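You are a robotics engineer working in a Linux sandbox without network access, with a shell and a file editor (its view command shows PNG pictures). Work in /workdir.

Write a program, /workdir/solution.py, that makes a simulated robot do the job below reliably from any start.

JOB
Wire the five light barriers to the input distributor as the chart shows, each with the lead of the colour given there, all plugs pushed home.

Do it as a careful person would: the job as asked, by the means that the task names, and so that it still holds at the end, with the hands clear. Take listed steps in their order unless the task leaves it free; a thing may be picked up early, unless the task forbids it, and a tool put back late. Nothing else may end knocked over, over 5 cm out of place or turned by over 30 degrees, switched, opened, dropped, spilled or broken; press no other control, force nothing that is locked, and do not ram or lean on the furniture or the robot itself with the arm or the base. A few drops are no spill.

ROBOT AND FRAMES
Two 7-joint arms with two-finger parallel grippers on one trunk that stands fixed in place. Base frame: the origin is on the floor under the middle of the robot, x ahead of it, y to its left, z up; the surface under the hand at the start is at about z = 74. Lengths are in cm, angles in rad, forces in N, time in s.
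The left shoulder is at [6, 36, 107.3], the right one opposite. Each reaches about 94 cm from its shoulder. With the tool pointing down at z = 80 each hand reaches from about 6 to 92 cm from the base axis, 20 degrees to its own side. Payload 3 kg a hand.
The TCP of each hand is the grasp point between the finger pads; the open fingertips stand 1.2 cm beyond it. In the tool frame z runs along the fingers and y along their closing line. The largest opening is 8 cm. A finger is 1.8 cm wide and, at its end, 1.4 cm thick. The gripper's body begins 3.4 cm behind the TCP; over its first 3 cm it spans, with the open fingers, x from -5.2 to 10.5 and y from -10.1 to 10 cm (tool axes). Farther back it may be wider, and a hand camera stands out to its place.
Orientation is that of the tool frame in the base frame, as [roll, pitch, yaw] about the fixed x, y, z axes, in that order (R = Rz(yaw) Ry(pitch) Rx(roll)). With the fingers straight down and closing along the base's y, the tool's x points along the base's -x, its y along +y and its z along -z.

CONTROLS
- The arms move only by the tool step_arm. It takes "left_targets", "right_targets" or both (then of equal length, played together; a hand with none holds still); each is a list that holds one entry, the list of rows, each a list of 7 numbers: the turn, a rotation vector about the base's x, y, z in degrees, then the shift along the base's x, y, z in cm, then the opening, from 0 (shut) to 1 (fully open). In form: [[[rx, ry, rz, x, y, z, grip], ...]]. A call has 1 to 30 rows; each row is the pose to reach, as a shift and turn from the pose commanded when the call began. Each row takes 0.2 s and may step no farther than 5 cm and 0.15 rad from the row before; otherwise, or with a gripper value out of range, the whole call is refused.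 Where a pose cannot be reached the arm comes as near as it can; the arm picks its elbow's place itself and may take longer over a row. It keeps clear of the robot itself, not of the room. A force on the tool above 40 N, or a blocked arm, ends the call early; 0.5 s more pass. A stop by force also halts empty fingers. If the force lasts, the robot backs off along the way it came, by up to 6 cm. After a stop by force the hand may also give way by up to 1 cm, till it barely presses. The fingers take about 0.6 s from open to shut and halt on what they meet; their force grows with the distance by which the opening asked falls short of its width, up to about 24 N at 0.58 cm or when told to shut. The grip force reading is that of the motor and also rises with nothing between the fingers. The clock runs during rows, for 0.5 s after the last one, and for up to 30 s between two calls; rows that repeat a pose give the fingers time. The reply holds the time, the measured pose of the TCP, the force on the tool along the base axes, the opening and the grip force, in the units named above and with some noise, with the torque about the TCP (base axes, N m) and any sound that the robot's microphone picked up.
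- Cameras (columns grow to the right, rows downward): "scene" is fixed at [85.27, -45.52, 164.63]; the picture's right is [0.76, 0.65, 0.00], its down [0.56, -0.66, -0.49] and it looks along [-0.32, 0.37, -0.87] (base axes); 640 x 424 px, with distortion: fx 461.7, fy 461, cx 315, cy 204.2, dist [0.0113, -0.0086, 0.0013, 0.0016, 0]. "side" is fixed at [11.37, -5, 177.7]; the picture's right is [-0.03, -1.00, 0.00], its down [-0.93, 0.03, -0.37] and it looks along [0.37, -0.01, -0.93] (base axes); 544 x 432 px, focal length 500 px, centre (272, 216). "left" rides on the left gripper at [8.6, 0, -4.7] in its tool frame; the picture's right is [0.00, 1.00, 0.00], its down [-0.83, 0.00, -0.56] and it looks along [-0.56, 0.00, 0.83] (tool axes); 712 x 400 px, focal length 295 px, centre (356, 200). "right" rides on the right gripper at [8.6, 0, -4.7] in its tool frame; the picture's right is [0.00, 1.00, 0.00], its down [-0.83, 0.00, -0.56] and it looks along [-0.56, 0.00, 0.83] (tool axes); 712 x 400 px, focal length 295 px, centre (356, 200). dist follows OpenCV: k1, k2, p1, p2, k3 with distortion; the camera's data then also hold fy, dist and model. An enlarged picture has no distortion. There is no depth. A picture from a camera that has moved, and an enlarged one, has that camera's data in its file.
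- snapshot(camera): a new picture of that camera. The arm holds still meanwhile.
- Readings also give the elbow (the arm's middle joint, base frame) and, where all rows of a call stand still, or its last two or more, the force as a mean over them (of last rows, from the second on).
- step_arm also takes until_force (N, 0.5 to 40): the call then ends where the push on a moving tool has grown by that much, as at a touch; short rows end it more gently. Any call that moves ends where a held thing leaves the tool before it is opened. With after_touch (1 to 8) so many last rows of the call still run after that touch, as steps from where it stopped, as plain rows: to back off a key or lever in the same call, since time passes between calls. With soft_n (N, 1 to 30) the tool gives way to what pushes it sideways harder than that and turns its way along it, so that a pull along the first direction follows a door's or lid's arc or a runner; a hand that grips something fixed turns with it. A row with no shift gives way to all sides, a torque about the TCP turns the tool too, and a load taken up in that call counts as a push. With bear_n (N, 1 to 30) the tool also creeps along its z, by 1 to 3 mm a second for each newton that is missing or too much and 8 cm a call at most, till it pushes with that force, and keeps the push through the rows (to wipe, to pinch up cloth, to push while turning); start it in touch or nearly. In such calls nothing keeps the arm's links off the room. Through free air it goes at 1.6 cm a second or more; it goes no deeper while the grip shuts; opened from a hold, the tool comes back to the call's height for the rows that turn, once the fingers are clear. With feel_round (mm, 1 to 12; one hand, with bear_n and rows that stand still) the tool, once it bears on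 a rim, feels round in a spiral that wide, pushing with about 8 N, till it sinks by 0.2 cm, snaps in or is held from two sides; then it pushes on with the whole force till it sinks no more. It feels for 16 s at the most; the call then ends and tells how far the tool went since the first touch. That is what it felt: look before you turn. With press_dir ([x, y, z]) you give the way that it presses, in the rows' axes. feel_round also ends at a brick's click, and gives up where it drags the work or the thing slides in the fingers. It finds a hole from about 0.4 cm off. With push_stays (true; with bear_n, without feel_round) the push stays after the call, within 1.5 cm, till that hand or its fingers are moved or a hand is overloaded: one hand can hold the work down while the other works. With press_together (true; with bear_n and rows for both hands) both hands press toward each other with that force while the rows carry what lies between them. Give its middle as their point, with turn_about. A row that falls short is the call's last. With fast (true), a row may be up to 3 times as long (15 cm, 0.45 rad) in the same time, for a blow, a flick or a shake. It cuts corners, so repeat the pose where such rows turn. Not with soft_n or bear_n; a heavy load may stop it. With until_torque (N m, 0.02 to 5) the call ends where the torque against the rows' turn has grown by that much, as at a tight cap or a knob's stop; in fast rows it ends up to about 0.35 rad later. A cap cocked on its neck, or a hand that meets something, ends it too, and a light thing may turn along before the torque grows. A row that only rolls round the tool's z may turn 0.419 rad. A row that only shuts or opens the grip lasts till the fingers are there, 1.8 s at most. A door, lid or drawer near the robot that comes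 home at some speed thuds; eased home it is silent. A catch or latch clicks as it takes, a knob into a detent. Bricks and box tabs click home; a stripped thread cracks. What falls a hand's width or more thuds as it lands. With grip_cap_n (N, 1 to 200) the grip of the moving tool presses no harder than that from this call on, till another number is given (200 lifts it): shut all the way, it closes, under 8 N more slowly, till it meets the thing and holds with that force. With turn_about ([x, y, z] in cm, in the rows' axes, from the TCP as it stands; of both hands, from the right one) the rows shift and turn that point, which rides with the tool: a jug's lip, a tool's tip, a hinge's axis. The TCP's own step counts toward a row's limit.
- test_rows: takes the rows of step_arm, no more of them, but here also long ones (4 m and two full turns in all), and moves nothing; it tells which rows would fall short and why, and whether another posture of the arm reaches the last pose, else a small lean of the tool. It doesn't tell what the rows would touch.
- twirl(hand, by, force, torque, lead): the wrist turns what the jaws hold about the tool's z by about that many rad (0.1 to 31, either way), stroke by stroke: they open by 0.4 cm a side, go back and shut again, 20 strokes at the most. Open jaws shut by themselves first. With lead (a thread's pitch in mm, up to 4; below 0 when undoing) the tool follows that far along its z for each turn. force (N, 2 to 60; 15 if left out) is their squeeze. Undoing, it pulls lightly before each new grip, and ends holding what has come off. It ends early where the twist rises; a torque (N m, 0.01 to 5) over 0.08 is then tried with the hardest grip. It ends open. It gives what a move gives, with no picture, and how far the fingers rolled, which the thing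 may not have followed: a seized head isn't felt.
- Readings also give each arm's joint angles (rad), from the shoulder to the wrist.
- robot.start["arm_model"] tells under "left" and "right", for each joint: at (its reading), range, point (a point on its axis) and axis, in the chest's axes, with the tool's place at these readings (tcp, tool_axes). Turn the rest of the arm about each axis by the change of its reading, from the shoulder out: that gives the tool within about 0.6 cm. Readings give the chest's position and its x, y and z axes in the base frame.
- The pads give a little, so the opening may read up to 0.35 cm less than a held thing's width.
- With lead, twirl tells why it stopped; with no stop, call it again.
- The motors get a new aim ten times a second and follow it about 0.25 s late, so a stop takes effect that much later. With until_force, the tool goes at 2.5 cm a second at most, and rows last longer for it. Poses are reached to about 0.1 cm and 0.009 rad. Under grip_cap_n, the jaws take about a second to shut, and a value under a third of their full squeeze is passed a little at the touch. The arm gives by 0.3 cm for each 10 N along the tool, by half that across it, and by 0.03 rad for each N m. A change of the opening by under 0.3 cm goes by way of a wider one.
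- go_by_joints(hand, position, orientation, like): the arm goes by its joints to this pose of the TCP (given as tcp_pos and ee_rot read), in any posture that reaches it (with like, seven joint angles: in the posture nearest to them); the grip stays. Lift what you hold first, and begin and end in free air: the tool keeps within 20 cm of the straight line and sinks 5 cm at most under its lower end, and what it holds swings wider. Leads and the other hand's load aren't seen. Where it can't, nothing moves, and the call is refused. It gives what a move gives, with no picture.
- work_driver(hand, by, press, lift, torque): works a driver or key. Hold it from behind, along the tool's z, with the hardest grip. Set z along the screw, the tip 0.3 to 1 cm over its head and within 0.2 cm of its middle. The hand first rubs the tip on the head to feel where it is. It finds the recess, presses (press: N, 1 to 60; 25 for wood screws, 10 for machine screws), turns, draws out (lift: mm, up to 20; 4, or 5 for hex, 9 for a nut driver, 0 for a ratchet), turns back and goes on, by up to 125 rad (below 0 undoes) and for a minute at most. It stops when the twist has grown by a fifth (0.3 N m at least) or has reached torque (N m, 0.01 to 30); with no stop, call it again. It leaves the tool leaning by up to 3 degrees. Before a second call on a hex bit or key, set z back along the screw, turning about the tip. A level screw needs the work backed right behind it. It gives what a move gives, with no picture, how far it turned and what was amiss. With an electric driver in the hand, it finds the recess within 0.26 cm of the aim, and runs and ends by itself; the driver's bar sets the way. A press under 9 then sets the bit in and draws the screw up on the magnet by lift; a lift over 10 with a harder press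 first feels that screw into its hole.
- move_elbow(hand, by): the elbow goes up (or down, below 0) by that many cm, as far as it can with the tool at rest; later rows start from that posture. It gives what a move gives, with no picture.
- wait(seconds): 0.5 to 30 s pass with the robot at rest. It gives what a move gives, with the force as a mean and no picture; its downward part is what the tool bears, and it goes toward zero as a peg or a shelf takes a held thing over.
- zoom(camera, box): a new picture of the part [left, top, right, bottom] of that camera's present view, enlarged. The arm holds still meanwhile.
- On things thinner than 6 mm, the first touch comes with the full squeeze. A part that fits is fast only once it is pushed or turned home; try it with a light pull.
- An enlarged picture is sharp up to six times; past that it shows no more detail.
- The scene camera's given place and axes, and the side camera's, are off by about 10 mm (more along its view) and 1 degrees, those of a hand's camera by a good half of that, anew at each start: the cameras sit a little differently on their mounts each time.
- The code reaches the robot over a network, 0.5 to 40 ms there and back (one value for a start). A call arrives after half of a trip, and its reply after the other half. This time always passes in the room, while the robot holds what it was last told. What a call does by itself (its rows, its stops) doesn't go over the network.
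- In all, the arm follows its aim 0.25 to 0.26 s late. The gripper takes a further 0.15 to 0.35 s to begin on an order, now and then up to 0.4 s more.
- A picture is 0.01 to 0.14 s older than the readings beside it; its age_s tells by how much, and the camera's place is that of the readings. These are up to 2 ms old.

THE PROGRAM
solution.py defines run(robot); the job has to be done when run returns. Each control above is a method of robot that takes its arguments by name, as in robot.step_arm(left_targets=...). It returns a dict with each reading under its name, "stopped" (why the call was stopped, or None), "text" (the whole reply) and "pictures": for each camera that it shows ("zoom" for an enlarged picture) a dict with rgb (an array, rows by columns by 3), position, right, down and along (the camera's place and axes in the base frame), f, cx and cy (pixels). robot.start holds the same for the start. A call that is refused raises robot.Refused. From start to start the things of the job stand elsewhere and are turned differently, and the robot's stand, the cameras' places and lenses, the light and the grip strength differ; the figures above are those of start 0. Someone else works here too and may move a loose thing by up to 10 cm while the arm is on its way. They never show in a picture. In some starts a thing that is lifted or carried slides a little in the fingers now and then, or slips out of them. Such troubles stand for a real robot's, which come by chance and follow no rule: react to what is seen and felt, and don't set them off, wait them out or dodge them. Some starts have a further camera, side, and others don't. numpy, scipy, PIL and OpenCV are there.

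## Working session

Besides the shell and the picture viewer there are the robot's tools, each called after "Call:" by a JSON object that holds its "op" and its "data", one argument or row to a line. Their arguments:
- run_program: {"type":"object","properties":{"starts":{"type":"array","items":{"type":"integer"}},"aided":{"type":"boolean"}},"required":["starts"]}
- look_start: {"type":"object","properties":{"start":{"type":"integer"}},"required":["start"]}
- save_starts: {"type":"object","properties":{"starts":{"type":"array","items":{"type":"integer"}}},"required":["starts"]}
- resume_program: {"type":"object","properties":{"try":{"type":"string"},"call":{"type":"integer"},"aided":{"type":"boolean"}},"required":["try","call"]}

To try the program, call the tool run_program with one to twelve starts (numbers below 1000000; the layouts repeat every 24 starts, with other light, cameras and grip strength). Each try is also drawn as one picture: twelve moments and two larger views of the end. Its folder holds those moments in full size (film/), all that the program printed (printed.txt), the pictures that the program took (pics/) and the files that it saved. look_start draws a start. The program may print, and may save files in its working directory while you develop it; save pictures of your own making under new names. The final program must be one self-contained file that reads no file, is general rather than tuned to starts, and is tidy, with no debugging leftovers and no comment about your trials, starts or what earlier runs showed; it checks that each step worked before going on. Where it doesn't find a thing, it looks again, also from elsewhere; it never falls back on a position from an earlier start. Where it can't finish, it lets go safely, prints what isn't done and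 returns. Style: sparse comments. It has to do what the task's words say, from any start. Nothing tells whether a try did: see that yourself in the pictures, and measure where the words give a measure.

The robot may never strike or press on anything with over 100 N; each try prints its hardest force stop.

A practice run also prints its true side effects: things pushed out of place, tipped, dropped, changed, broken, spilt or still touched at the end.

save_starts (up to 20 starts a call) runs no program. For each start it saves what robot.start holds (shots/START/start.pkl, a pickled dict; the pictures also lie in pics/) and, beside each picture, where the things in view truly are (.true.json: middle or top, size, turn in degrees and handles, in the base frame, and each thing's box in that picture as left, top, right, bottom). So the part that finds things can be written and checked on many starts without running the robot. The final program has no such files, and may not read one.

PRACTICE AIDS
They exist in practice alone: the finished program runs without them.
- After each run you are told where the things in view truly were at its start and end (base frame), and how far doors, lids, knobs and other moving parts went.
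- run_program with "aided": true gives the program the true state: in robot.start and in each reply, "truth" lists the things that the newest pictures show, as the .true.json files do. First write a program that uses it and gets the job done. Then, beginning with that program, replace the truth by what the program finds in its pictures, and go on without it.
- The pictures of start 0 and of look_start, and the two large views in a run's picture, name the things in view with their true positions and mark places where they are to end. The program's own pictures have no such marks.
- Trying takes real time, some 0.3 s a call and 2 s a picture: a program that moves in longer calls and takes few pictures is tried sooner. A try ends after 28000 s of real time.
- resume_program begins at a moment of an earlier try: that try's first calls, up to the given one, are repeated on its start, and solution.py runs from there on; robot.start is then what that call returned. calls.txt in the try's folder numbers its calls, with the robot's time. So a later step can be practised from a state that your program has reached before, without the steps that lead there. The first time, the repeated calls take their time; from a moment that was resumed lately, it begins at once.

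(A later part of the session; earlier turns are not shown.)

Call:
{"op": "run_program", "data": {
  "starts": [58,59,60,61,62,63,64,65,66,67,68,69]
}}

```text
start 58: the program ran to its end; ended at 696 s after 399 calls; force stops 0; side effects: none; picture: runs/027_start58/film.png
truly, at the start (base frame, cm): yellow lead middle [58.6, -3.7, 74.3]; yellow plug middle [58.3, 24.0, 74.7], turned 0.0 degrees; yellow plug middle [58.6, -31.3, 74.7], turned -180.0 degrees; green lead middle [65.4, -11.1, 74.3]; green plug middle [65.2, 16.6, 74.7], turned 0.0 degrees; green plug middle [65.1, -38.7, 74.7], turned 178.0 degrees; blue lead middle [53.4, 8.7, 74.4]; blue plug middle [55.1, 36.2, 74.7], turned -4.0 degrees; blue plug middle [51.0, -18.8, 74.7], turned 176.0 degrees; red lead middle [68.0, 0.0, 74.3]; red plug middle [70.9, 27.5, 74.7], turned -6.0 degrees; red plug middle [61.9, -26.8, 74.7], turned 158.0 degrees; black lead middle [53.4, -0.1, 74.3]; black plug middle [51.3, 27.4, 74.7], turned 4.0 degrees; black plug middle [55.1, -27.7, 74.7], turned -176.0 degrees
truly, at the end (base frame, cm): yellow lead middle [62.3, 4.8, 76.7]; yellow plug middle [73.7, 24.0, 78.2], turned -90.0 degrees; yellow plug middle [73.6, -9.2, 78.2], turned 143.0 degrees; green lead middle [62.7, 0.5, 75.7]; green plug middle [73.7, 19.0, 78.2], turned -90.0 degrees; green plug middle [73.6, -17.6, 78.2], turned -91.0 degrees; blue lead middle [62.2, 2.4, 75.8]; blue plug middle [73.6, 14.0, 78.2], turned 89.0 degrees; blue plug middle [73.6, -5.0, 78.2], turned -90.0 degrees; red lead middle [62.5, -4.0, 75.8]; red plug middle [73.6, 9.0, 78.2], turned 91.0 degrees; red plug middle [73.6, -21.8, 78.2], turned 96.0 degrees; black lead middle [62.1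, -2.2, 76.1]; black plug middle [73.6, 4.0, 78.2], turned -90.0 degrees; black plug middle [73.6, -13.4, 78.2], turned 90.0 degrees
red<lay green>spread blue>lay red<lay | seats 10 pushes 12 rakes 0 leant 0
All ten plugs are home.

start 59: the program ran to its end; ended at 723 s after 434 calls; force stops 0; side effects: none; picture: runs/027_start59/film.png
truly, at the start (base frame, cm): yellow lead middle [61.9, 4.7, 74.3]; yellow plug middle [65.0, 32.2, 74.7], turned -7.0 degrees; yellow plug middle [58.5, -22.7, 74.7], turned 173.0 degrees; green lead middle [71.4, -7.9, 74.3]; green plug middle [70.7, 19.7, 74.7], turned 1.0 degrees; green plug middle [71.8, -35.6, 74.7], turned -179.0 degrees; blue lead middle [49.8, -3.4, 74.3]; blue plug middle [50.0, 24.2, 74.7], turned -1.0 degrees; blue plug middle [49.3, -31.1, 74.7], turned 179.0 degrees; red lead middle [66.2, -15.8, 74.3]; red plug middle [65.2, 11.8, 74.7], turned 2.0 degrees; red plug middle [66.8, -43.5, 74.7], turned -178.0 degrees; black lead middle [56.2, -16.5, 74.3]; black plug middle [54.5, 11.1, 74.7], turned 3.0 degrees; black plug middle [57.5, -44.1, 74.7], turned -177.0 degrees
truly, at the end (base frame, cm): yellow lead middle [61.5, 1.9, 75.8]; yellow plug middle [73.6, 19.0, 78.2], turned -90.0 degrees; yellow plug middle [73.6, -14.2, 78.2], turned -90.0 degrees; green lead middle [62.5, -4.8, 76.0]; green plug middle [73.6, 14.0, 78.2], turned -90.0 degrees; green plug middle [73.6, -22.6, 78.2], turned -91.0 degrees; blue lead middle [59.9, -3.7, 75.9]; blue plug middle [73.6, 9.0, 78.2], turned 90.0 degrees; blue plug middle [73.6, -10.0, 78.2], turned -90.0 degrees; red lead middle [62.3, -9.7, 75.7]; red plug middle [73.6, 4.0, 78.2], turned -92.0 degrees; red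 plug middle [73.6, -26.8, 78.2], turned -90.0 degrees; black lead middle [59.2, -10.8, 76.0]; black plug middle [73.6, -1.0, 78.2], turned -84.0 degrees; black plug middle [73.6, -18.4, 78.2], turned 90.0 degrees
black<lay yellow>lay red>spread green>spread red>lay | seats 10 pushes 10 rakes 0 leant 0
All ten plugs are home.

start 60: the program ran to its end; ended at 639 s after 381 calls; force stops 0; side effects: none; picture: runs/027_start60/film.png
truly, at the start (base frame, cm): yellow lead middle [63.3, 1.4, 74.3]; yellow plug middle [62.7, 29.0, 74.7], turned 1.0 degrees; yellow plug middle [63.5, -26.2, 74.7], turned -179.0 degrees; green lead middle [74.0, -15.8, 74.3]; green plug middle [73.2, 11.7, 74.7], turned 1.0 degrees; green plug middle [74.2, -43.3, 74.7], turned -179.0 degrees; blue lead middle [54.8, 1.4, 74.3]; blue plug middle [54.3, 29.0, 74.7], turned 1.0 degrees; blue plug middle [55.0, -26.3, 74.7], turned -179.0 degrees; red lead middle [73.5, -14.7, 74.4]; red plug middle [68.3, 12.5, 74.7], turned 7.0 degrees; red plug middle [78.8, -41.8, 74.7], turned -172.0 degrees; black lead middle [61.4, -11.3, 74.3]; black plug middle [58.7, 16.2, 74.7], turned 5.0 degrees; black plug middle [63.8, -38.8, 74.7], turned -175.0 degrees
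truly, at the end (base frame, cm): yellow lead middle [67.7, -0.1, 76.3]; yellow plug middle [78.6, 19.0, 78.2], turned -90.0 degrees; yellow plug middle [78.6, -14.2, 78.2], turned -89.0 degrees; green lead middle [67.4, -4.9, 75.8]; green plug middle [78.7, 14.0, 78.2], turned -93.0 degrees; green plug middle [78.6, -22.6, 78.2], turned 91.0 degrees; blue lead middle [64.3, -0.8, 75.8]; blue plug middle [78.7, 9.0, 78.2], turned -90.0 degrees; blue plug middle [78.6, -10.0, 78.1], turned -96.0 degrees; red lead middle [66.8, -11.1, 75.6]; red plug middle [78.6, 4.0, 78.2], turned -90.0 degrees; red plug middle [78.6, -26.8, 78.2], turned -91.0 degrees; black lead middle [64.6, -6.8, 76.1]; black plug middle [78.6, -1.0, 78.2], turned -90.0 degrees; black plug middle [78.6, -18.4, 78.2], turned -90.0 degrees
black>lay red>lay yellow>lay green>spread | seats 10 pushes 10 rakes 0 leant 0
All ten plugs are home.

start 61: the program ran to its end; ended at 679 s after 418 calls; force stops 0; side effects: none; picture: runs/027_start61/film.png
truly, at the start (base frame, cm): yellow lead middle [49.9, 8.0, 74.3]; yellow plug middle [50.5, 35.5, 74.7], turned -3.0 degrees; yellow plug middle [49.5, -19.3, 74.7], turned 168.0 degrees; green lead middle [60.0, 5.8, 74.4]; green plug middle [65.0, 32.5, 74.7], turned -1.0 degrees; green plug middle [55.8, -21.0, 74.7], turned 173.0 degrees; blue lead middle [41.8, 7.4, 74.3]; blue plug middle [41.4, 35.1, 74.7], turned 0.0 degrees; blue plug middle [41.8, -20.2, 74.7], turned -180.0 degrees; red lead middle [61.1, -8.6, 74.3]; red plug middle [59.9, 18.9, 74.7], turned -1.0 degrees; red plug middle [60.4, -36.1, 74.7], turned 179.0 degrees; black lead middle [48.7, 1.3, 74.4]; black plug middle [51.7, 28.4, 74.7],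 turned 2.0 degrees; black plug middle [47.7, -25.8, 74.7], turned -171.0 degrees; wiring chart middle [86.3, -1.5, 87.3], turned -96.0 degrees
truly, at the end (base frame, cm): yellow lead middle [53.0, 4.4, 76.1]; yellow plug middle [63.6, 24.0, 78.2], turned -90.0 degrees; yellow plug middle [63.6, -9.2, 78.2], turned -92.0 degrees; green lead middle [52.4, 0.7, 76.3]; green plug middle [63.7, 19.0, 78.2], turned -90.0 degrees; green plug middle [63.6, -17.6, 78.2], turned -88.0 degrees; blue lead middle [49.6, 2.9, 75.6]; blue plug middle [63.6, 14.0, 78.2], turned -92.0 degrees; blue plug middle [63.6, -5.0, 78.2], turned 109.0 degrees; red lead middle [51.4, -4.3, 76.1]; red plug middle [63.6, 9.0, 78.2], turned -91.0 degrees; red plug middle [63.6, -21.8, 78.2], turned -92.0 degrees; black lead middle [50.4, -1.1, 75.8]; black plug middle [63.6, 4.0, 78.2], turned -91.0 degrees; black plug middle [63.6, -13.4, 78.2], turned -92.0 degrees
black<lay yellow>lay green<spread red>spread | seats 10 pushes 10 rakes 0 leant 0
All ten plugs are home.

start 62: the program ran to its end; ended at 832 s after 519 calls; force stops 0; side effects: none; picture: runs/027_start62/film.png
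truly, at the start (base frame, cm): yellow lead middle [64.9, -20.9, 74.4]; yellow plug middle [66.6, 6.6, 74.7], turned -5.0 degrees; yellow plug middle [61.7, -48.3, 74.7], turned 168.0 degrees; green lead middle [67.3, -2.6, 74.4]; green plug middle [69.1, 24.9, 74.7], turned -5.0 degrees; green plug middle [64.9, -30.1, 74.7], turned 174.0 degrees; blue lead middle [49.6, -3.2, 74.3]; blue plug middle [52.4, 24.3, 74.7], turned -6.0 degrees; blue plug middle [46.4, -30.7, 74.7], turned 174.0 degrees; red lead middle [63.1, -10.3, 74.3]; red plug middle [64.7, 17.2, 74.7], turned -3.0 degrees; red plug middle [55.9, -36.6, 74.7], turned 151.0 degrees; black lead middle [55.1, -10.1, 74.3]; black plug middle [59.2, 17.2, 74.7], turned -9.0 degrees; black plug middle [50.6, -37.4, 74.7], turned 171.0 degrees
truly, at the end (base frame, cm): yellow lead middle [58.1, -1.3, 75.9]; yellow plug middle [68.6, 14.0, 78.2], turned -90.0 degrees; yellow plug middle [68.6, -19.2, 78.2], turned -90.0 degrees; green lead middle [58.8, -7.6, 75.6]; green plug middle [68.6, 9.0, 78.2], turned -88.0 degrees; green plug middle [68.6, -27.6, 78.2], turned -94.0 degrees; blue lead middle [55.2, -8.3, 75.7]; blue plug middle [68.6, 4.0, 78.2], turned -90.0 degrees; blue plug middle [68.6, -15.0, 78.2], turned -92.0 degrees; red lead middle [57.2, -13.9, 75.7]; red plug middle [68.6, -1.0, 78.2], turned 90.0 degrees; red plug middle [68.6, -31.8, 78.2], turned 89.0 degrees; black lead middle [55.1, -13.0, 75.8]; black plug middle [68.6, -6.0, 78.3], turned -95.0 degrees; black plug middle [68.7, -23.4, 78.2], turned -91.0 degrees
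black<lay red>spread yellow>spread green<lay green<spread blue>lay green<lay | seats 10 pushes 10 rakes 0 leant 0
Trying again: the fingers did not close on the lead.
All ten plugs are home.

start 63: the program ran to its end; ended at 854 s after 521 calls; force stops 0; side effects: none; picture: runs/027_start63/film.png
truly, at the start (base frame, cm): yellow lead middle [70.5, 1.3, 74.5]; yellow plug middle [64.2, 28.2, 74.7], turned -170.0 degrees; yellow plug middle [77.0, -25.4, 74.7], turned 3.0 degrees; green lead middle [71.5, -20.5, 74.3]; green plug middle [73.0, 6.8, 74.7], turned 9.0 degrees; green plug middle [68.6, -47.9, 74.7], turned 174.0 degrees; blue lead middle [55.3, -2.5, 74.3]; blue plug middle [55.8, 25.2, 74.7], turned -1.0 degrees; blue plug middle [54.5, -30.1, 74.7], turned 179.0 degrees; red lead middle [66.1, -17.7, 74.3]; red plug middle [66.7, 9.9, 74.7], turned 0.0 degrees; red plug middle [64.8, -45.3, 74.7], turned 178.0 degrees; black lead middle [66.1, 0.9, 74.3]; black plug middle [70.2, 28.1, 74.7], turned 0.0 degrees; black plug middle [61.0, -26.3, 74.7], turned 170.0 degrees
truly, at the end (base frame, cm): yellow lead middle [67.1, -4.6, 76.3]; yellow plug middle [78.6, 14.0, 78.1], turned -86.0 degrees; yellow plug middle [78.6, -19.2, 78.2], turned -90.0 degrees; green lead middle [67.6, -9.2, 75.7]; green plug middle [78.6, 9.0, 78.2], turned -90.0 degrees; green plug middle [78.6, -27.6, 78.2], turned -91.0 degrees; blue lead middle [64.9, -8.2, 75.9]; blue plug middle [78.6, 4.0, 78.2], turned -88.0 degrees; blue plug middle [78.6, -15.0, 78.2], turned -92.0 degrees; red lead middle [67.7, -13.2, 76.0]; red plug middle [78.6, -1.0, 78.2], turned -88.0 degrees; red plug middle [78.6, -31.8, 78.2], turned -90.0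 degrees; black lead middle [67.2, -11.0, 76.9]; black plug middle [78.6, -6.0, 78.2], turned -91.0 degrees; black plug middle [78.6, -23.4, 78.1], turned 80.0 degrees
red<lay yellow<spread green>spread black>lay red<lay black<lay | seats 11 pushes 10 rakes 2 leant 0
Trying again: stopped in row 3 (left hand): the force on the tool changed by as much as was asked; the commanded pose now lies on the row's line, as far along as the tool got.
All ten plugs are home.

start 64: the program ran to its end; ended at 693 s after 409 calls; force stops 0; side effects: none; picture: runs/027_start64/film.png
truly, at the start (base frame, cm): yellow lead middle [57.8, 2.8, 74.3]; yellow plug middle [55.4, 30.3, 74.7], turned 5.0 degrees; yellow plug middle [59.9, -24.8, 74.7], turned -175.0 degrees; green lead middle [66.3, 2.6, 74.4]; green plug middle [63.5, 29.9, 74.7], turned -4.0 degrees; green plug middle [72.6, -24.3, 74.7], turned -170.0 degrees; blue lead middle [49.7, 1.0, 74.3]; blue plug middle [50.6, 28.6, 74.7], turned -2.0 degrees; blue plug middle [48.5, -26.6, 74.7], turned 178.0 degrees; red lead middle [66.9, -12.1, 74.4]; red plug middle [61.5, 15.0, 74.7], turned 6.0 degrees; red plug middle [74.4, -38.8, 74.7], turned -166.0 degrees; black lead middle [66.4, -6.2, 74.3]; black plug middle [69.7, 21.1, 74.7], turned 177.0 degrees; black plug middle [65.9, -33.5, 74.7], turned 2.0 degrees
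truly, at the end (base frame, cm): yellow lead middle [62.3, 0.5, 76.1]; yellow plug middle [73.7, 19.0, 78.2], turned -90.0 degrees; yellow plug middle [73.6, -14.2, 78.1], turned -96.0 degrees; green lead middle [62.4, -4.8, 75.8]; green plug middle [73.7, 14.0, 78.2], turned -91.0 degrees; green plug middle [73.6, -22.6, 78.2], turned -88.0 degrees; blue lead middle [59.3, 0.2, 75.9]; blue plug middle [73.6, 9.0, 78.2], turned -89.0 degrees; blue plug middle [73.6, -10.0, 78.2], turned -91.0 degrees; red lead middle [61.7, -9.9, 75.6]; red plug middle [73.6, 4.0, 78.2], turned -89.0 degrees; red plug middle [73.6, -26.8, 78.2], turned -93.0 degrees; black lead middle [60.6, -5.8, 76.1]; black plug middle [73.6, -1.0, 78.2], turned -86.0 degrees; black plug middle [73.6, -18.4, 78.2], turned -90.0 degrees
red>lay yellow>lay blue>lay green<spread black>spread | seats 10 pushes 10 rakes 0 leant 0
All ten plugs are home.

start 65: the program ran to its end; ended at 528 s after 299 calls; force stops 0; side effects: none; picture: runs/027_start65/film.png
truly, at the start (base frame, cm): yellow lead middle [59.6, 5.6, 74.4]; yellow plug middle [62.3, 33.1, 74.7], turned -6.0 degrees; yellow plug middle [57.0, -21.8, 74.7], turned -178.0 degrees; green lead middle [64.9, 5.1, 74.5]; green plug middle [67.6, 31.9, 74.7], turned 0.0 degrees; green plug middle [52.5, -18.8, 74.7], turned 142.0 degrees; blue lead middle [51.0, 11.0, 74.3]; blue plug middle [52.2, 38.6, 74.7], turned -3.0 degrees; blue plug middle [49.5, -16.6, 74.7], turned 177.0 degrees; red lead middle [65.9, -5.9, 74.3]; red plug middle [62.9, 21.6, 74.7], turned 6.0 degrees; red plug middle [68.6, -33.4, 74.7], turned -177.0 degrees; black lead middle [59.5, -8.1, 74.4]; black plug middle [56.3,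 19.3, 74.7], turned 0.0 degrees; black plug middle [60.8, -35.6, 74.7], turned 180.0 degrees
truly, at the end (base frame, cm): yellow lead middle [61.4, 6.7, 76.2]; yellow plug middle [73.7, 24.0, 78.2], turned -91.0 degrees; yellow plug middle [73.6, -9.2, 78.2], turned 91.0 degrees; green lead middle [62.4, 0.7, 75.9]; green plug middle [73.6, 19.0, 78.2], turned -110.0 degrees; green plug middle [73.6, -17.6, 78.2], turned -89.0 degrees; blue lead middle [60.6, 0.3, 75.9]; blue plug middle [73.6, 14.0, 78.2], turned -89.0 degrees; blue plug middle [73.6, -5.0, 78.2], turned -91.0 degrees; red lead middle [61.2, -6.4, 75.5]; red plug middle [73.6, 9.0, 78.2], turned -92.0 degrees; red plug middle [73.6, -21.8, 78.2], turned -90.0 degrees; black lead middle [60.9, -6.0, 75.7]; black plug middle [73.6, 4.0, 78.2], turned -92.0 degrees; black plug middle [73.6, -13.4, 78.2], turned -90.0 degrees
green<lay red<lay | seats 10 pushes 10 rakes 0 leant 0
All ten plugs are home.

start 66: the program ran to its end; ended at 612 s after 369 calls; force stops 0; side effects: none; picture: runs/027_start66/film.png
truly, at the start (base frame, cm): yellow lead middle [59.1, 5.0, 74.3]; yellow plug middle [58.7, 32.6, 74.7], turned 0.0 degrees; yellow plug middle [59.4, -22.6, 74.7], turned -178.0 degrees; green lead middle [70.6, 2.5, 74.3]; green plug middle [70.5, 30.1, 74.7], turned 0.0 degrees; green plug middle [70.3, -25.2, 74.7], turned 180.0 degrees; blue lead middle [52.3, 5.5, 74.3]; blue plug middle [54.9, 33.0, 74.7], turned -5.0 degrees; blue plug middle [49.3, -22.0, 74.7], turned 174.0 degrees; red lead middle [65.0, 2.6, 74.3]; red plug middle [64.2, 30.2, 74.7], turned 1.0 degrees; red plug middle [65.5, -25.1, 74.7], turned -179.0 degrees; black lead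 middle [56.4, -5.7, 74.4]; black plug middle [52.1, 21.6, 74.7], turned 11.0 degrees; black plug middle [59.7, -33.2, 74.7], turned -171.0 degrees
truly, at the end (base frame, cm): yellow lead middle [62.1, 5.4, 75.9]; yellow plug middle [73.7, 24.0, 78.2], turned -90.0 degrees; yellow plug middle [73.6, -9.2, 78.2], turned -90.0 degrees; green lead middle [62.5, 0.3, 76.0]; green plug middle [73.7, 19.0, 78.2], turned -90.0 degrees; green plug middle [73.6, -17.6, 78.2], turned 92.0 degrees; blue lead middle [59.4, 2.8, 75.9]; blue plug middle [73.6, 14.0, 78.2], turned -92.0 degrees; blue plug middle [73.6, -5.0, 78.2], turned 82.0 degrees; red lead middle [63.3, -2.7, 75.7]; red plug middle [73.6, 9.0, 78.2], turned -94.0 degrees; red plug middle [73.6, -21.8, 78.2], turned -90.0 degrees; black lead middle [59.2, -5.2, 75.9]; black plug middle [73.6, 4.0, 78.2], turned -92.0 degrees; black plug middle [73.6, -13.4, 78.2], turned -90.0 degrees
yellow>lay red>lay green<spread | seats 10 pushes 10 rakes 0 leant 0
All ten plugs are home.

start 67: the program ran to its end; ended at 721 s after 437 calls; force stops 0; side effects: none; picture: runs/027_start67/film.png
truly, at the start (base frame, cm): yellow lead middle [62.7, -15.4, 74.4]; yellow plug middle [64.0, 12.0, 74.7], turned -18.0 degrees; yellow plug middle [61.9, -42.9, 74.7], turned 170.0 degrees; green lead middle [76.4, -7.2, 74.3]; green plug middle [74.3, 20.4, 74.7], turned 4.0 degrees; green plug middle [78.2, -34.8, 74.7], turned -176.0 degrees; blue lead middle [60.1, 0.7, 74.3]; blue plug middle [61.5, 28.2, 74.7], turned 0.0 degrees; blue plug middle [54.4, -26.3, 74.7], turned 159.0 degrees; red lead middle [63.0, -17.2, 74.3]; red plug middle [67.1, 10.0, 74.7], turned -2.0 degrees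; red plug middle [55.9, -43.9, 74.7], turned 163.0 degrees; black lead middle [57.2, -7.4, 74.3]; black plug middle [56.7, 20.1, 74.7], turned 1.0 degrees; black plug middle [61.9, -33.6, 74.9], turned -179.0 degrees
truly, at the end (base frame, cm): yellow lead middle [66.9, 0.7, 75.8]; yellow plug middle [78.7, 19.0, 78.2], turned -90.0 degrees; yellow plug middle [78.6, -14.2, 78.2], turned 94.0 degrees; green lead middle [67.9, -4.4, 75.5]; green plug middle [78.7, 14.0, 78.2], turned -89.0 degrees; green plug middle [78.6, -22.6, 78.2], turned -90.0 degrees; blue lead middle [64.8, -2.9, 75.6]; blue plug middle [78.6, 9.0, 78.2], turned -82.0 degrees; blue plug middle [78.6, -10.0, 78.2], turned -92.0 degrees; red lead middle [68.4, -8.4, 75.9]; red plug middle [78.6, 4.0, 78.2], turned -94.0 degrees; red plug middle [78.6, -26.8, 78.2], turned 89.0 degrees; black lead middle [64.9, -6.5, 75.9]; black plug middle [78.6, -1.0, 78.2], turned -77.0 degrees; black plug middle [78.6, -18.4, 78.2], turned -89.0 degrees
blue>lay green>spread red<lay yellow<lay black>lay red>lay | seats 10 pushes 10 rakes 0 leant 0
All ten plugs are home.

start 68: the program ran to its end; ended at 644 s after 368 calls; force stops 0; side effects: none; picture: runs/027_start68/film.png
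truly, at the start (base frame, cm): yellow lead middle [61.6, 8.3, 74.4]; yellow plug middle [59.3, 35.3, 74.7], turned 1.0 degrees; yellow plug middle [73.0, -15.1, 75.1], turned -137.0 degrees; green lead middle [69.2, 7.3, 74.4]; green plug middle [66.3, 34.4, 74.7], turned 6.0 degrees; green plug middle [70.9, -20.0, 74.7], turned -167.0 degrees; blue lead middle [49.6, 1.0, 74.3]; blue plug middle [49.2, 28.7, 74.7], turned 1.0 degrees; blue plug middle [49.7, -26.6, 74.7], turned -179.0 degrees; red lead middle [69.9, -4.4, 74.3]; red plug middle [63.4, 22.4, 74.7], turned 6.0 degrees; red plug middle [76.0, -31.4, 74.7], turned -170.0 degrees; black lead middle [58.6, -5.7, 74.3]; black plug middle [55.5, 21.8, 74.7], turned 7.0 degrees; black plug middle [62.3, -33.1, 74.7], turned -174.0 degrees
truly, at the end (base frame, cm): yellow lead middle [61.5, 7.1, 75.8]; yellow plug middle [73.7, 24.0, 78.2], turned -90.0 degrees; yellow plug middle [73.6, -9.2, 78.2], turned -102.0 degrees; green lead middle [62.3, 0.3, 76.3]; green plug middle [73.6, 19.0, 78.2], turned -92.0 degrees; green plug middle [73.6, -17.6, 78.2], turned -90.0 degrees; blue lead middle [60.4, 0.6, 76.1]; blue plug middle [73.6, 14.0, 78.2], turned -91.0 degrees; blue plug middle [73.6, -5.0, 78.2], turned -90.0 degrees; red lead middle [61.2, -6.9, 75.7]; red plug middle [73.6, 9.0, 78.2], turned -91.0 degrees; red plug middle [73.6, -21.8, 78.2], turned -89.0 degrees; black lead middle [60.1, -4.5, 75.7]; black plug middle [73.7, 4.0, 78.2], turned -90.0 degrees; black plug middle [73.6, -13.4, 78.2], turned 90.0 degrees
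yellow<spread green<spread red>lay | seats 10 pushes 10 rakes 0 leant 0
All ten plugs are home.

start 69: the program ran to its end; ended at 678 s after 397 calls; force stops 0; side effects: none; picture: runs/027_start69/film.png
truly, at the start (base frame, cm): yellow lead middle [55.0, 6.6, 74.3]; yellow plug middle [56.6, 34.2, 74.7], turned -4.0 degrees; yellow plug middle [53.1, -21.0, 74.7], turned 176.0 degrees; green lead middle [64.7, 4.0, 74.4]; green plug middle [65.9, 31.5, 74.7], turned -1.0 degrees; green plug middle [63.1, -23.5, 74.7], turned 177.0 degrees; blue lead middle [46.4, 11.3, 74.3]; blue plug middle [48.5, 38.8, 74.7], turned -5.0 degrees; blue plug middle [43.8, -16.3, 74.7], turned 175.0 degrees; red lead middle [65.1, -6.8, 74.3]; red plug middle [64.5, 20.7, 74.7], turned 1.0 degrees; red plug middle [64.5, -34.5, 74.7], turned 179.0 degrees; black lead middle [49.1, -7.6, 74.3]; black plug middle [45.8, 19.9, 74.7], turned 7.0 degrees; black plug middle [51.3, -35.2, 74.7], turned -176.0 degrees
truly, at the end (base frame, cm): yellow lead middle [57.6, 4.9, 75.9]; yellow plug middle [68.6, 24.0, 78.2], turned -90.0 degrees; yellow plug middle [68.6, -9.2, 78.2], turned -97.0 degrees; green lead middle [57.7, 0.3, 75.8]; green plug middle [68.7, 19.0, 78.2], turned -90.0 degrees; green plug middle [68.6, -17.6, 78.2], turned -96.0 degrees; blue lead middle [54.7, 1.7, 76.0]; blue plug middle [68.6, 14.0, 78.2], turned -87.0 degrees; blue plug middle [68.6, -5.0, 78.2], turned -95.0 degrees; red lead middle [56.6, -4.2, 75.9]; red plug middle [68.6, 9.0, 78.2], turned 77.0 degrees; red plug middle [68.6, -21.8, 78.2], turned -91.0 degrees; black lead middle [54.4, -2.5, 76.0]; black plug middle [68.6, 4.0, 78.2], turned -89.0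 degrees; black plug middle [68.6, -13.4, 78.2], turned -89.0 degrees
yellow>lay green<spread red>spread blue>lay | seats 10 pushes 10 rakes 0 leant 0
All ten plugs are home.
```

```bash
cd /workdir; grep -h "heard" runs/027_*/log.txt | grep -o "heard: [a-z ,]*" | sort | uniq -c; grep -H "heard: [^s]" runs/027_*/log.txt | cut -c1-200; echo; for s in 58 62 63; do echo == $s; grep -B4 -A3 "False\|Trying\|RAKE" runs/027_start$s/log.txt | grep -v "^SURVEY" | cut -c1-210; done; grep -h "^GAPS" runs/027_*/log.txt | cut -c1-130 | tail -14
```

```text
      1 heard: thud
runs/027_start63/log.txt:   #346 l [] [70.36, 17.73, 76.03] [1.2, 0.5, 7.6] 1.34  ['heard: thud']

== 58
   close #311 (-18.7 15.3 0.8) from (-19.3 14.9 19.9)
STEP 9.4 red/left/seat B4 (-18.7 15.3 0.8) s4.1 k0 p0 r0 d0.68 c0.7
   #328 l ['bear_n', 'feel_round', 'press_dir'] [71.7, 8.99, 79.13] [-1.3, 0.6, -1.9] 1.38 in row 4 (left hand): it sank and bears again, or is held from two  ['the left : [0.55, 0.05, 0.27]']
   push #331 False sank 0.61 off [-0.32 -0.02  0.36] w 1.38 pitch 0.0
   #336 l ['bear_n', 'feel_round', 'press_dir'] [71.77, 8.75, 78.74] [-0.9, -0.3, 0.5] 1.39 in row 4 (left hand): it sank and bears again, or is held from two  ['the left : [0.38, -0.23, -0.06]']
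   push #339 False sank 0.64 off [-0.11 -0.25 -0.06] w 1.39 pitch -5.0
   push #343 True sank 1.14 off [ 0.26 -0.02  0.03] w 1.39 pitch -10.5
   close #352 (-16.3 -30.8 0.8) from (-16.0 -31.3 18.7)
== 62
   push #414 True sank 1.30 off [-0.24 -0.    0.26] w 1.39 pitch 0.0
   close #423 (-9.7 27.6 0.7) from (-9.5 27.9 19.7)
STEP 9.4 green/left/lay  (-9.6 27.5 0.7) s1.1 k-40 p-12 r0 d0.68 c7.3 to (-16.1 21.2 1.5) 92
Trying again: the fingers did not close on the lead.
GAPS #440 B1 0.05 B3 0.03 B4 0.01 X2 0.05 X4 0.03 X1 0.01 X5 0.03 | least q 0.65
   close #447 (-18.4 -23.7 0.7) from (-18.7 -23.2 20.0)
== 63
   close #35 (-13.5 18.6 0.8) from (-13.1 18.4 19.2)
STEP 1.5 red/left/lay  (-13.5 18.6 0.8) s3.7 k0 p-9 r0 d0.68 c4.7 to (-17.0 26.2 1.5) 92
   #42 l ['until_force'] [66.73, 8.62, 76.07] [1.3, 0.3, 1.2] 2.4 in row 8 (left hand): the force on the tool changed by as much as w []
   lower #43 left 0.68
   RAKE #45 z 0.30 5.38
   #49 l ['until_force'] [66.7, 8.65, 75.75] [0.1, -0.9, 0.5] 2.41 in row 9 (left hand): the force on the tool changed by as much as w []
   lower #50 left 0.31
   #59 l ['until_force'] [63.17, 16.58, 75.75] [0.3, -0.1, 0.8] 1.34 in row 5 (left hand): the force on the tool changed by as much as w []
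--
   close #85 (-12.4 5.2 0.8) from (-15.1 5.6 19.7)
   second (-13.8 6.0 0.8) yaw -59 s3.5 k0 p0 r0 d0.96 c1.5
   #93 r ['until_force'] [66.28, -3.68, 76.0] [-0.6, 0.0, 0.5] 2.39 in row 11 (right hand): the force on the tool changed by as much as []
   lower #94 left 0.29
   RAKE #96 z -0.08 5.39
   close #120 (-11.1 -37.2 0.8) from (-10.9 -36.9 19.7)
STEP 3.5 green/right/spread  (-11.0 -37.2 0.8) s3.5 k0 p0 r0 d0.68 c0.1 tow (-20.6 -19.5 28.0)>(-27.0 -36.0 28.0) rest (-12.7 1.1 0.8)
--
   close #337 (-10.1 27.4 0.8) from (-9.7 27.2 19.1)
STEP 13.4 green/left/seat B2 (-10.0 27.5 0.8) s3.7 k32 p0 r0 d0.96 c3.5
   #346 l [] [70.36, 17.73, 76.03] [1.2, 0.5, 7.6] 1.34  ['heard: thud']
   #350 l ['until_force'] [74.58, 8.95, 79.0] [-1.2, -1.3, 0.6] 1.33 in row 3 (left hand): the force on the tool changed by as much as w []
Trying again: stopped in row 3 (left hand): the force on the tool changed by as much as was asked; the commanded pose now lies on the row's line, as far along as the tool got.
   #357 l ['until_force'] [70.25, 17.62, 76.41] [0.9, 0.5, -0.7] 1.32 in row 7 (left hand): the force on the tool changed by as much as w []
   lower #358 left 0.80
GAPS #366 B1 0.11 B3 0.01 X2 0.03 X4 0.01 X1 0.01 | least q 0.57
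GAPS #398 B1 0.01 B2 0.03 B3 0.01 B4 0.03 B5 0.01 X2 0.07 X4 0.03 X1 0.03 X5 0.01 X3 0.03 | least q 0.55
GAPS #433 B1 0.03 B2 0.03 B3 0.01 B4 0.01 B5 0.03 X2 0.01 X4 0.01 X1 0.03 X5 0.05 X3 0.01 | least q 0.56
GAPS #380 B1 0.01 B2 0.03 B3 0.03 B4 0.01 B5 0.01 X2 0.03 X4 0.01 X1 0.05 X5 0.01 X3 0.01 | least q 0.59
GAPS #417 B1 0.03 B2 0.09 B3 0.07 B4 0.05 B5 0.03 X2 0.05 X4 0.03 X1 0.03 X5 0.03 X3 0.03 | least q 0.55
GAPS #440 B1 0.05 B3 0.03 B4 0.01 X2 0.05 X4 0.03 X1 0.01 X5 0.03 | least q 0.65
GAPS #518 B1 0.03 B2 0.01 B3 0.05 B4 0.01 B5 0.01 X2 0.05 X4 0.03 X1 0.01 X5 0.05 X3 0.01 | least q 0.52
GAPS #366 B1 0.11 B3 0.01 X2 0.03 X4 0.01 X1 0.01 | least q 0.57
GAPS #520 B1 0.07 B2 0.01 B3 0.03 B4 0.03 B5 0.03 X2 0.03 X4 0.01 X1 0.01 X5 0.03 X3 0.05 | least q 0.58
GAPS #408 B1 0.01 B2 0.07 B3 0.01 B4 0.01 B5 0.01 X2 0.09 X4 0.01 X1 0.03 X5 0.01 X3 0.01 | least q 0.55
GAPS #298 B1 0.01 B2 0.07 B3 0.01 B4 0.01 B5 0.01 X2 0.03 X4 0.03 X1 0.01 X5 0.01 X3 0.01 | least q 0.59
GAPS #368 B1 0.05 B2 0.15 B3 0.05 B4 0.07 B5 0.11 X2 0.09 X4 0.01 X1 0.01 X5 0.01 X3 0.03 | least q 0.53
GAPS #436 B1 0.01 B2 0.07 B3 0.01 B4 0.05 B5 0.01 X2 0.01 X4 0.07 X1 0.03 X5 0.03 X3 0.03 | least q 0.55
GAPS #367 B1 0.05 B2 0.05 B3 0.03 B4 0.01 B5 0.03 X2 0.03 X4 0.03 X1 0.01 X5 0.01 X3 0.03 | least q 0.57
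GAPS #396 B1 0.01 B2 0.03 B3 0.07 B4 0.01 B5 0.01 X2 0.03 X4 0.03 X1 0.03 X5 0.01 X3 0.01 | least q 0.61
```

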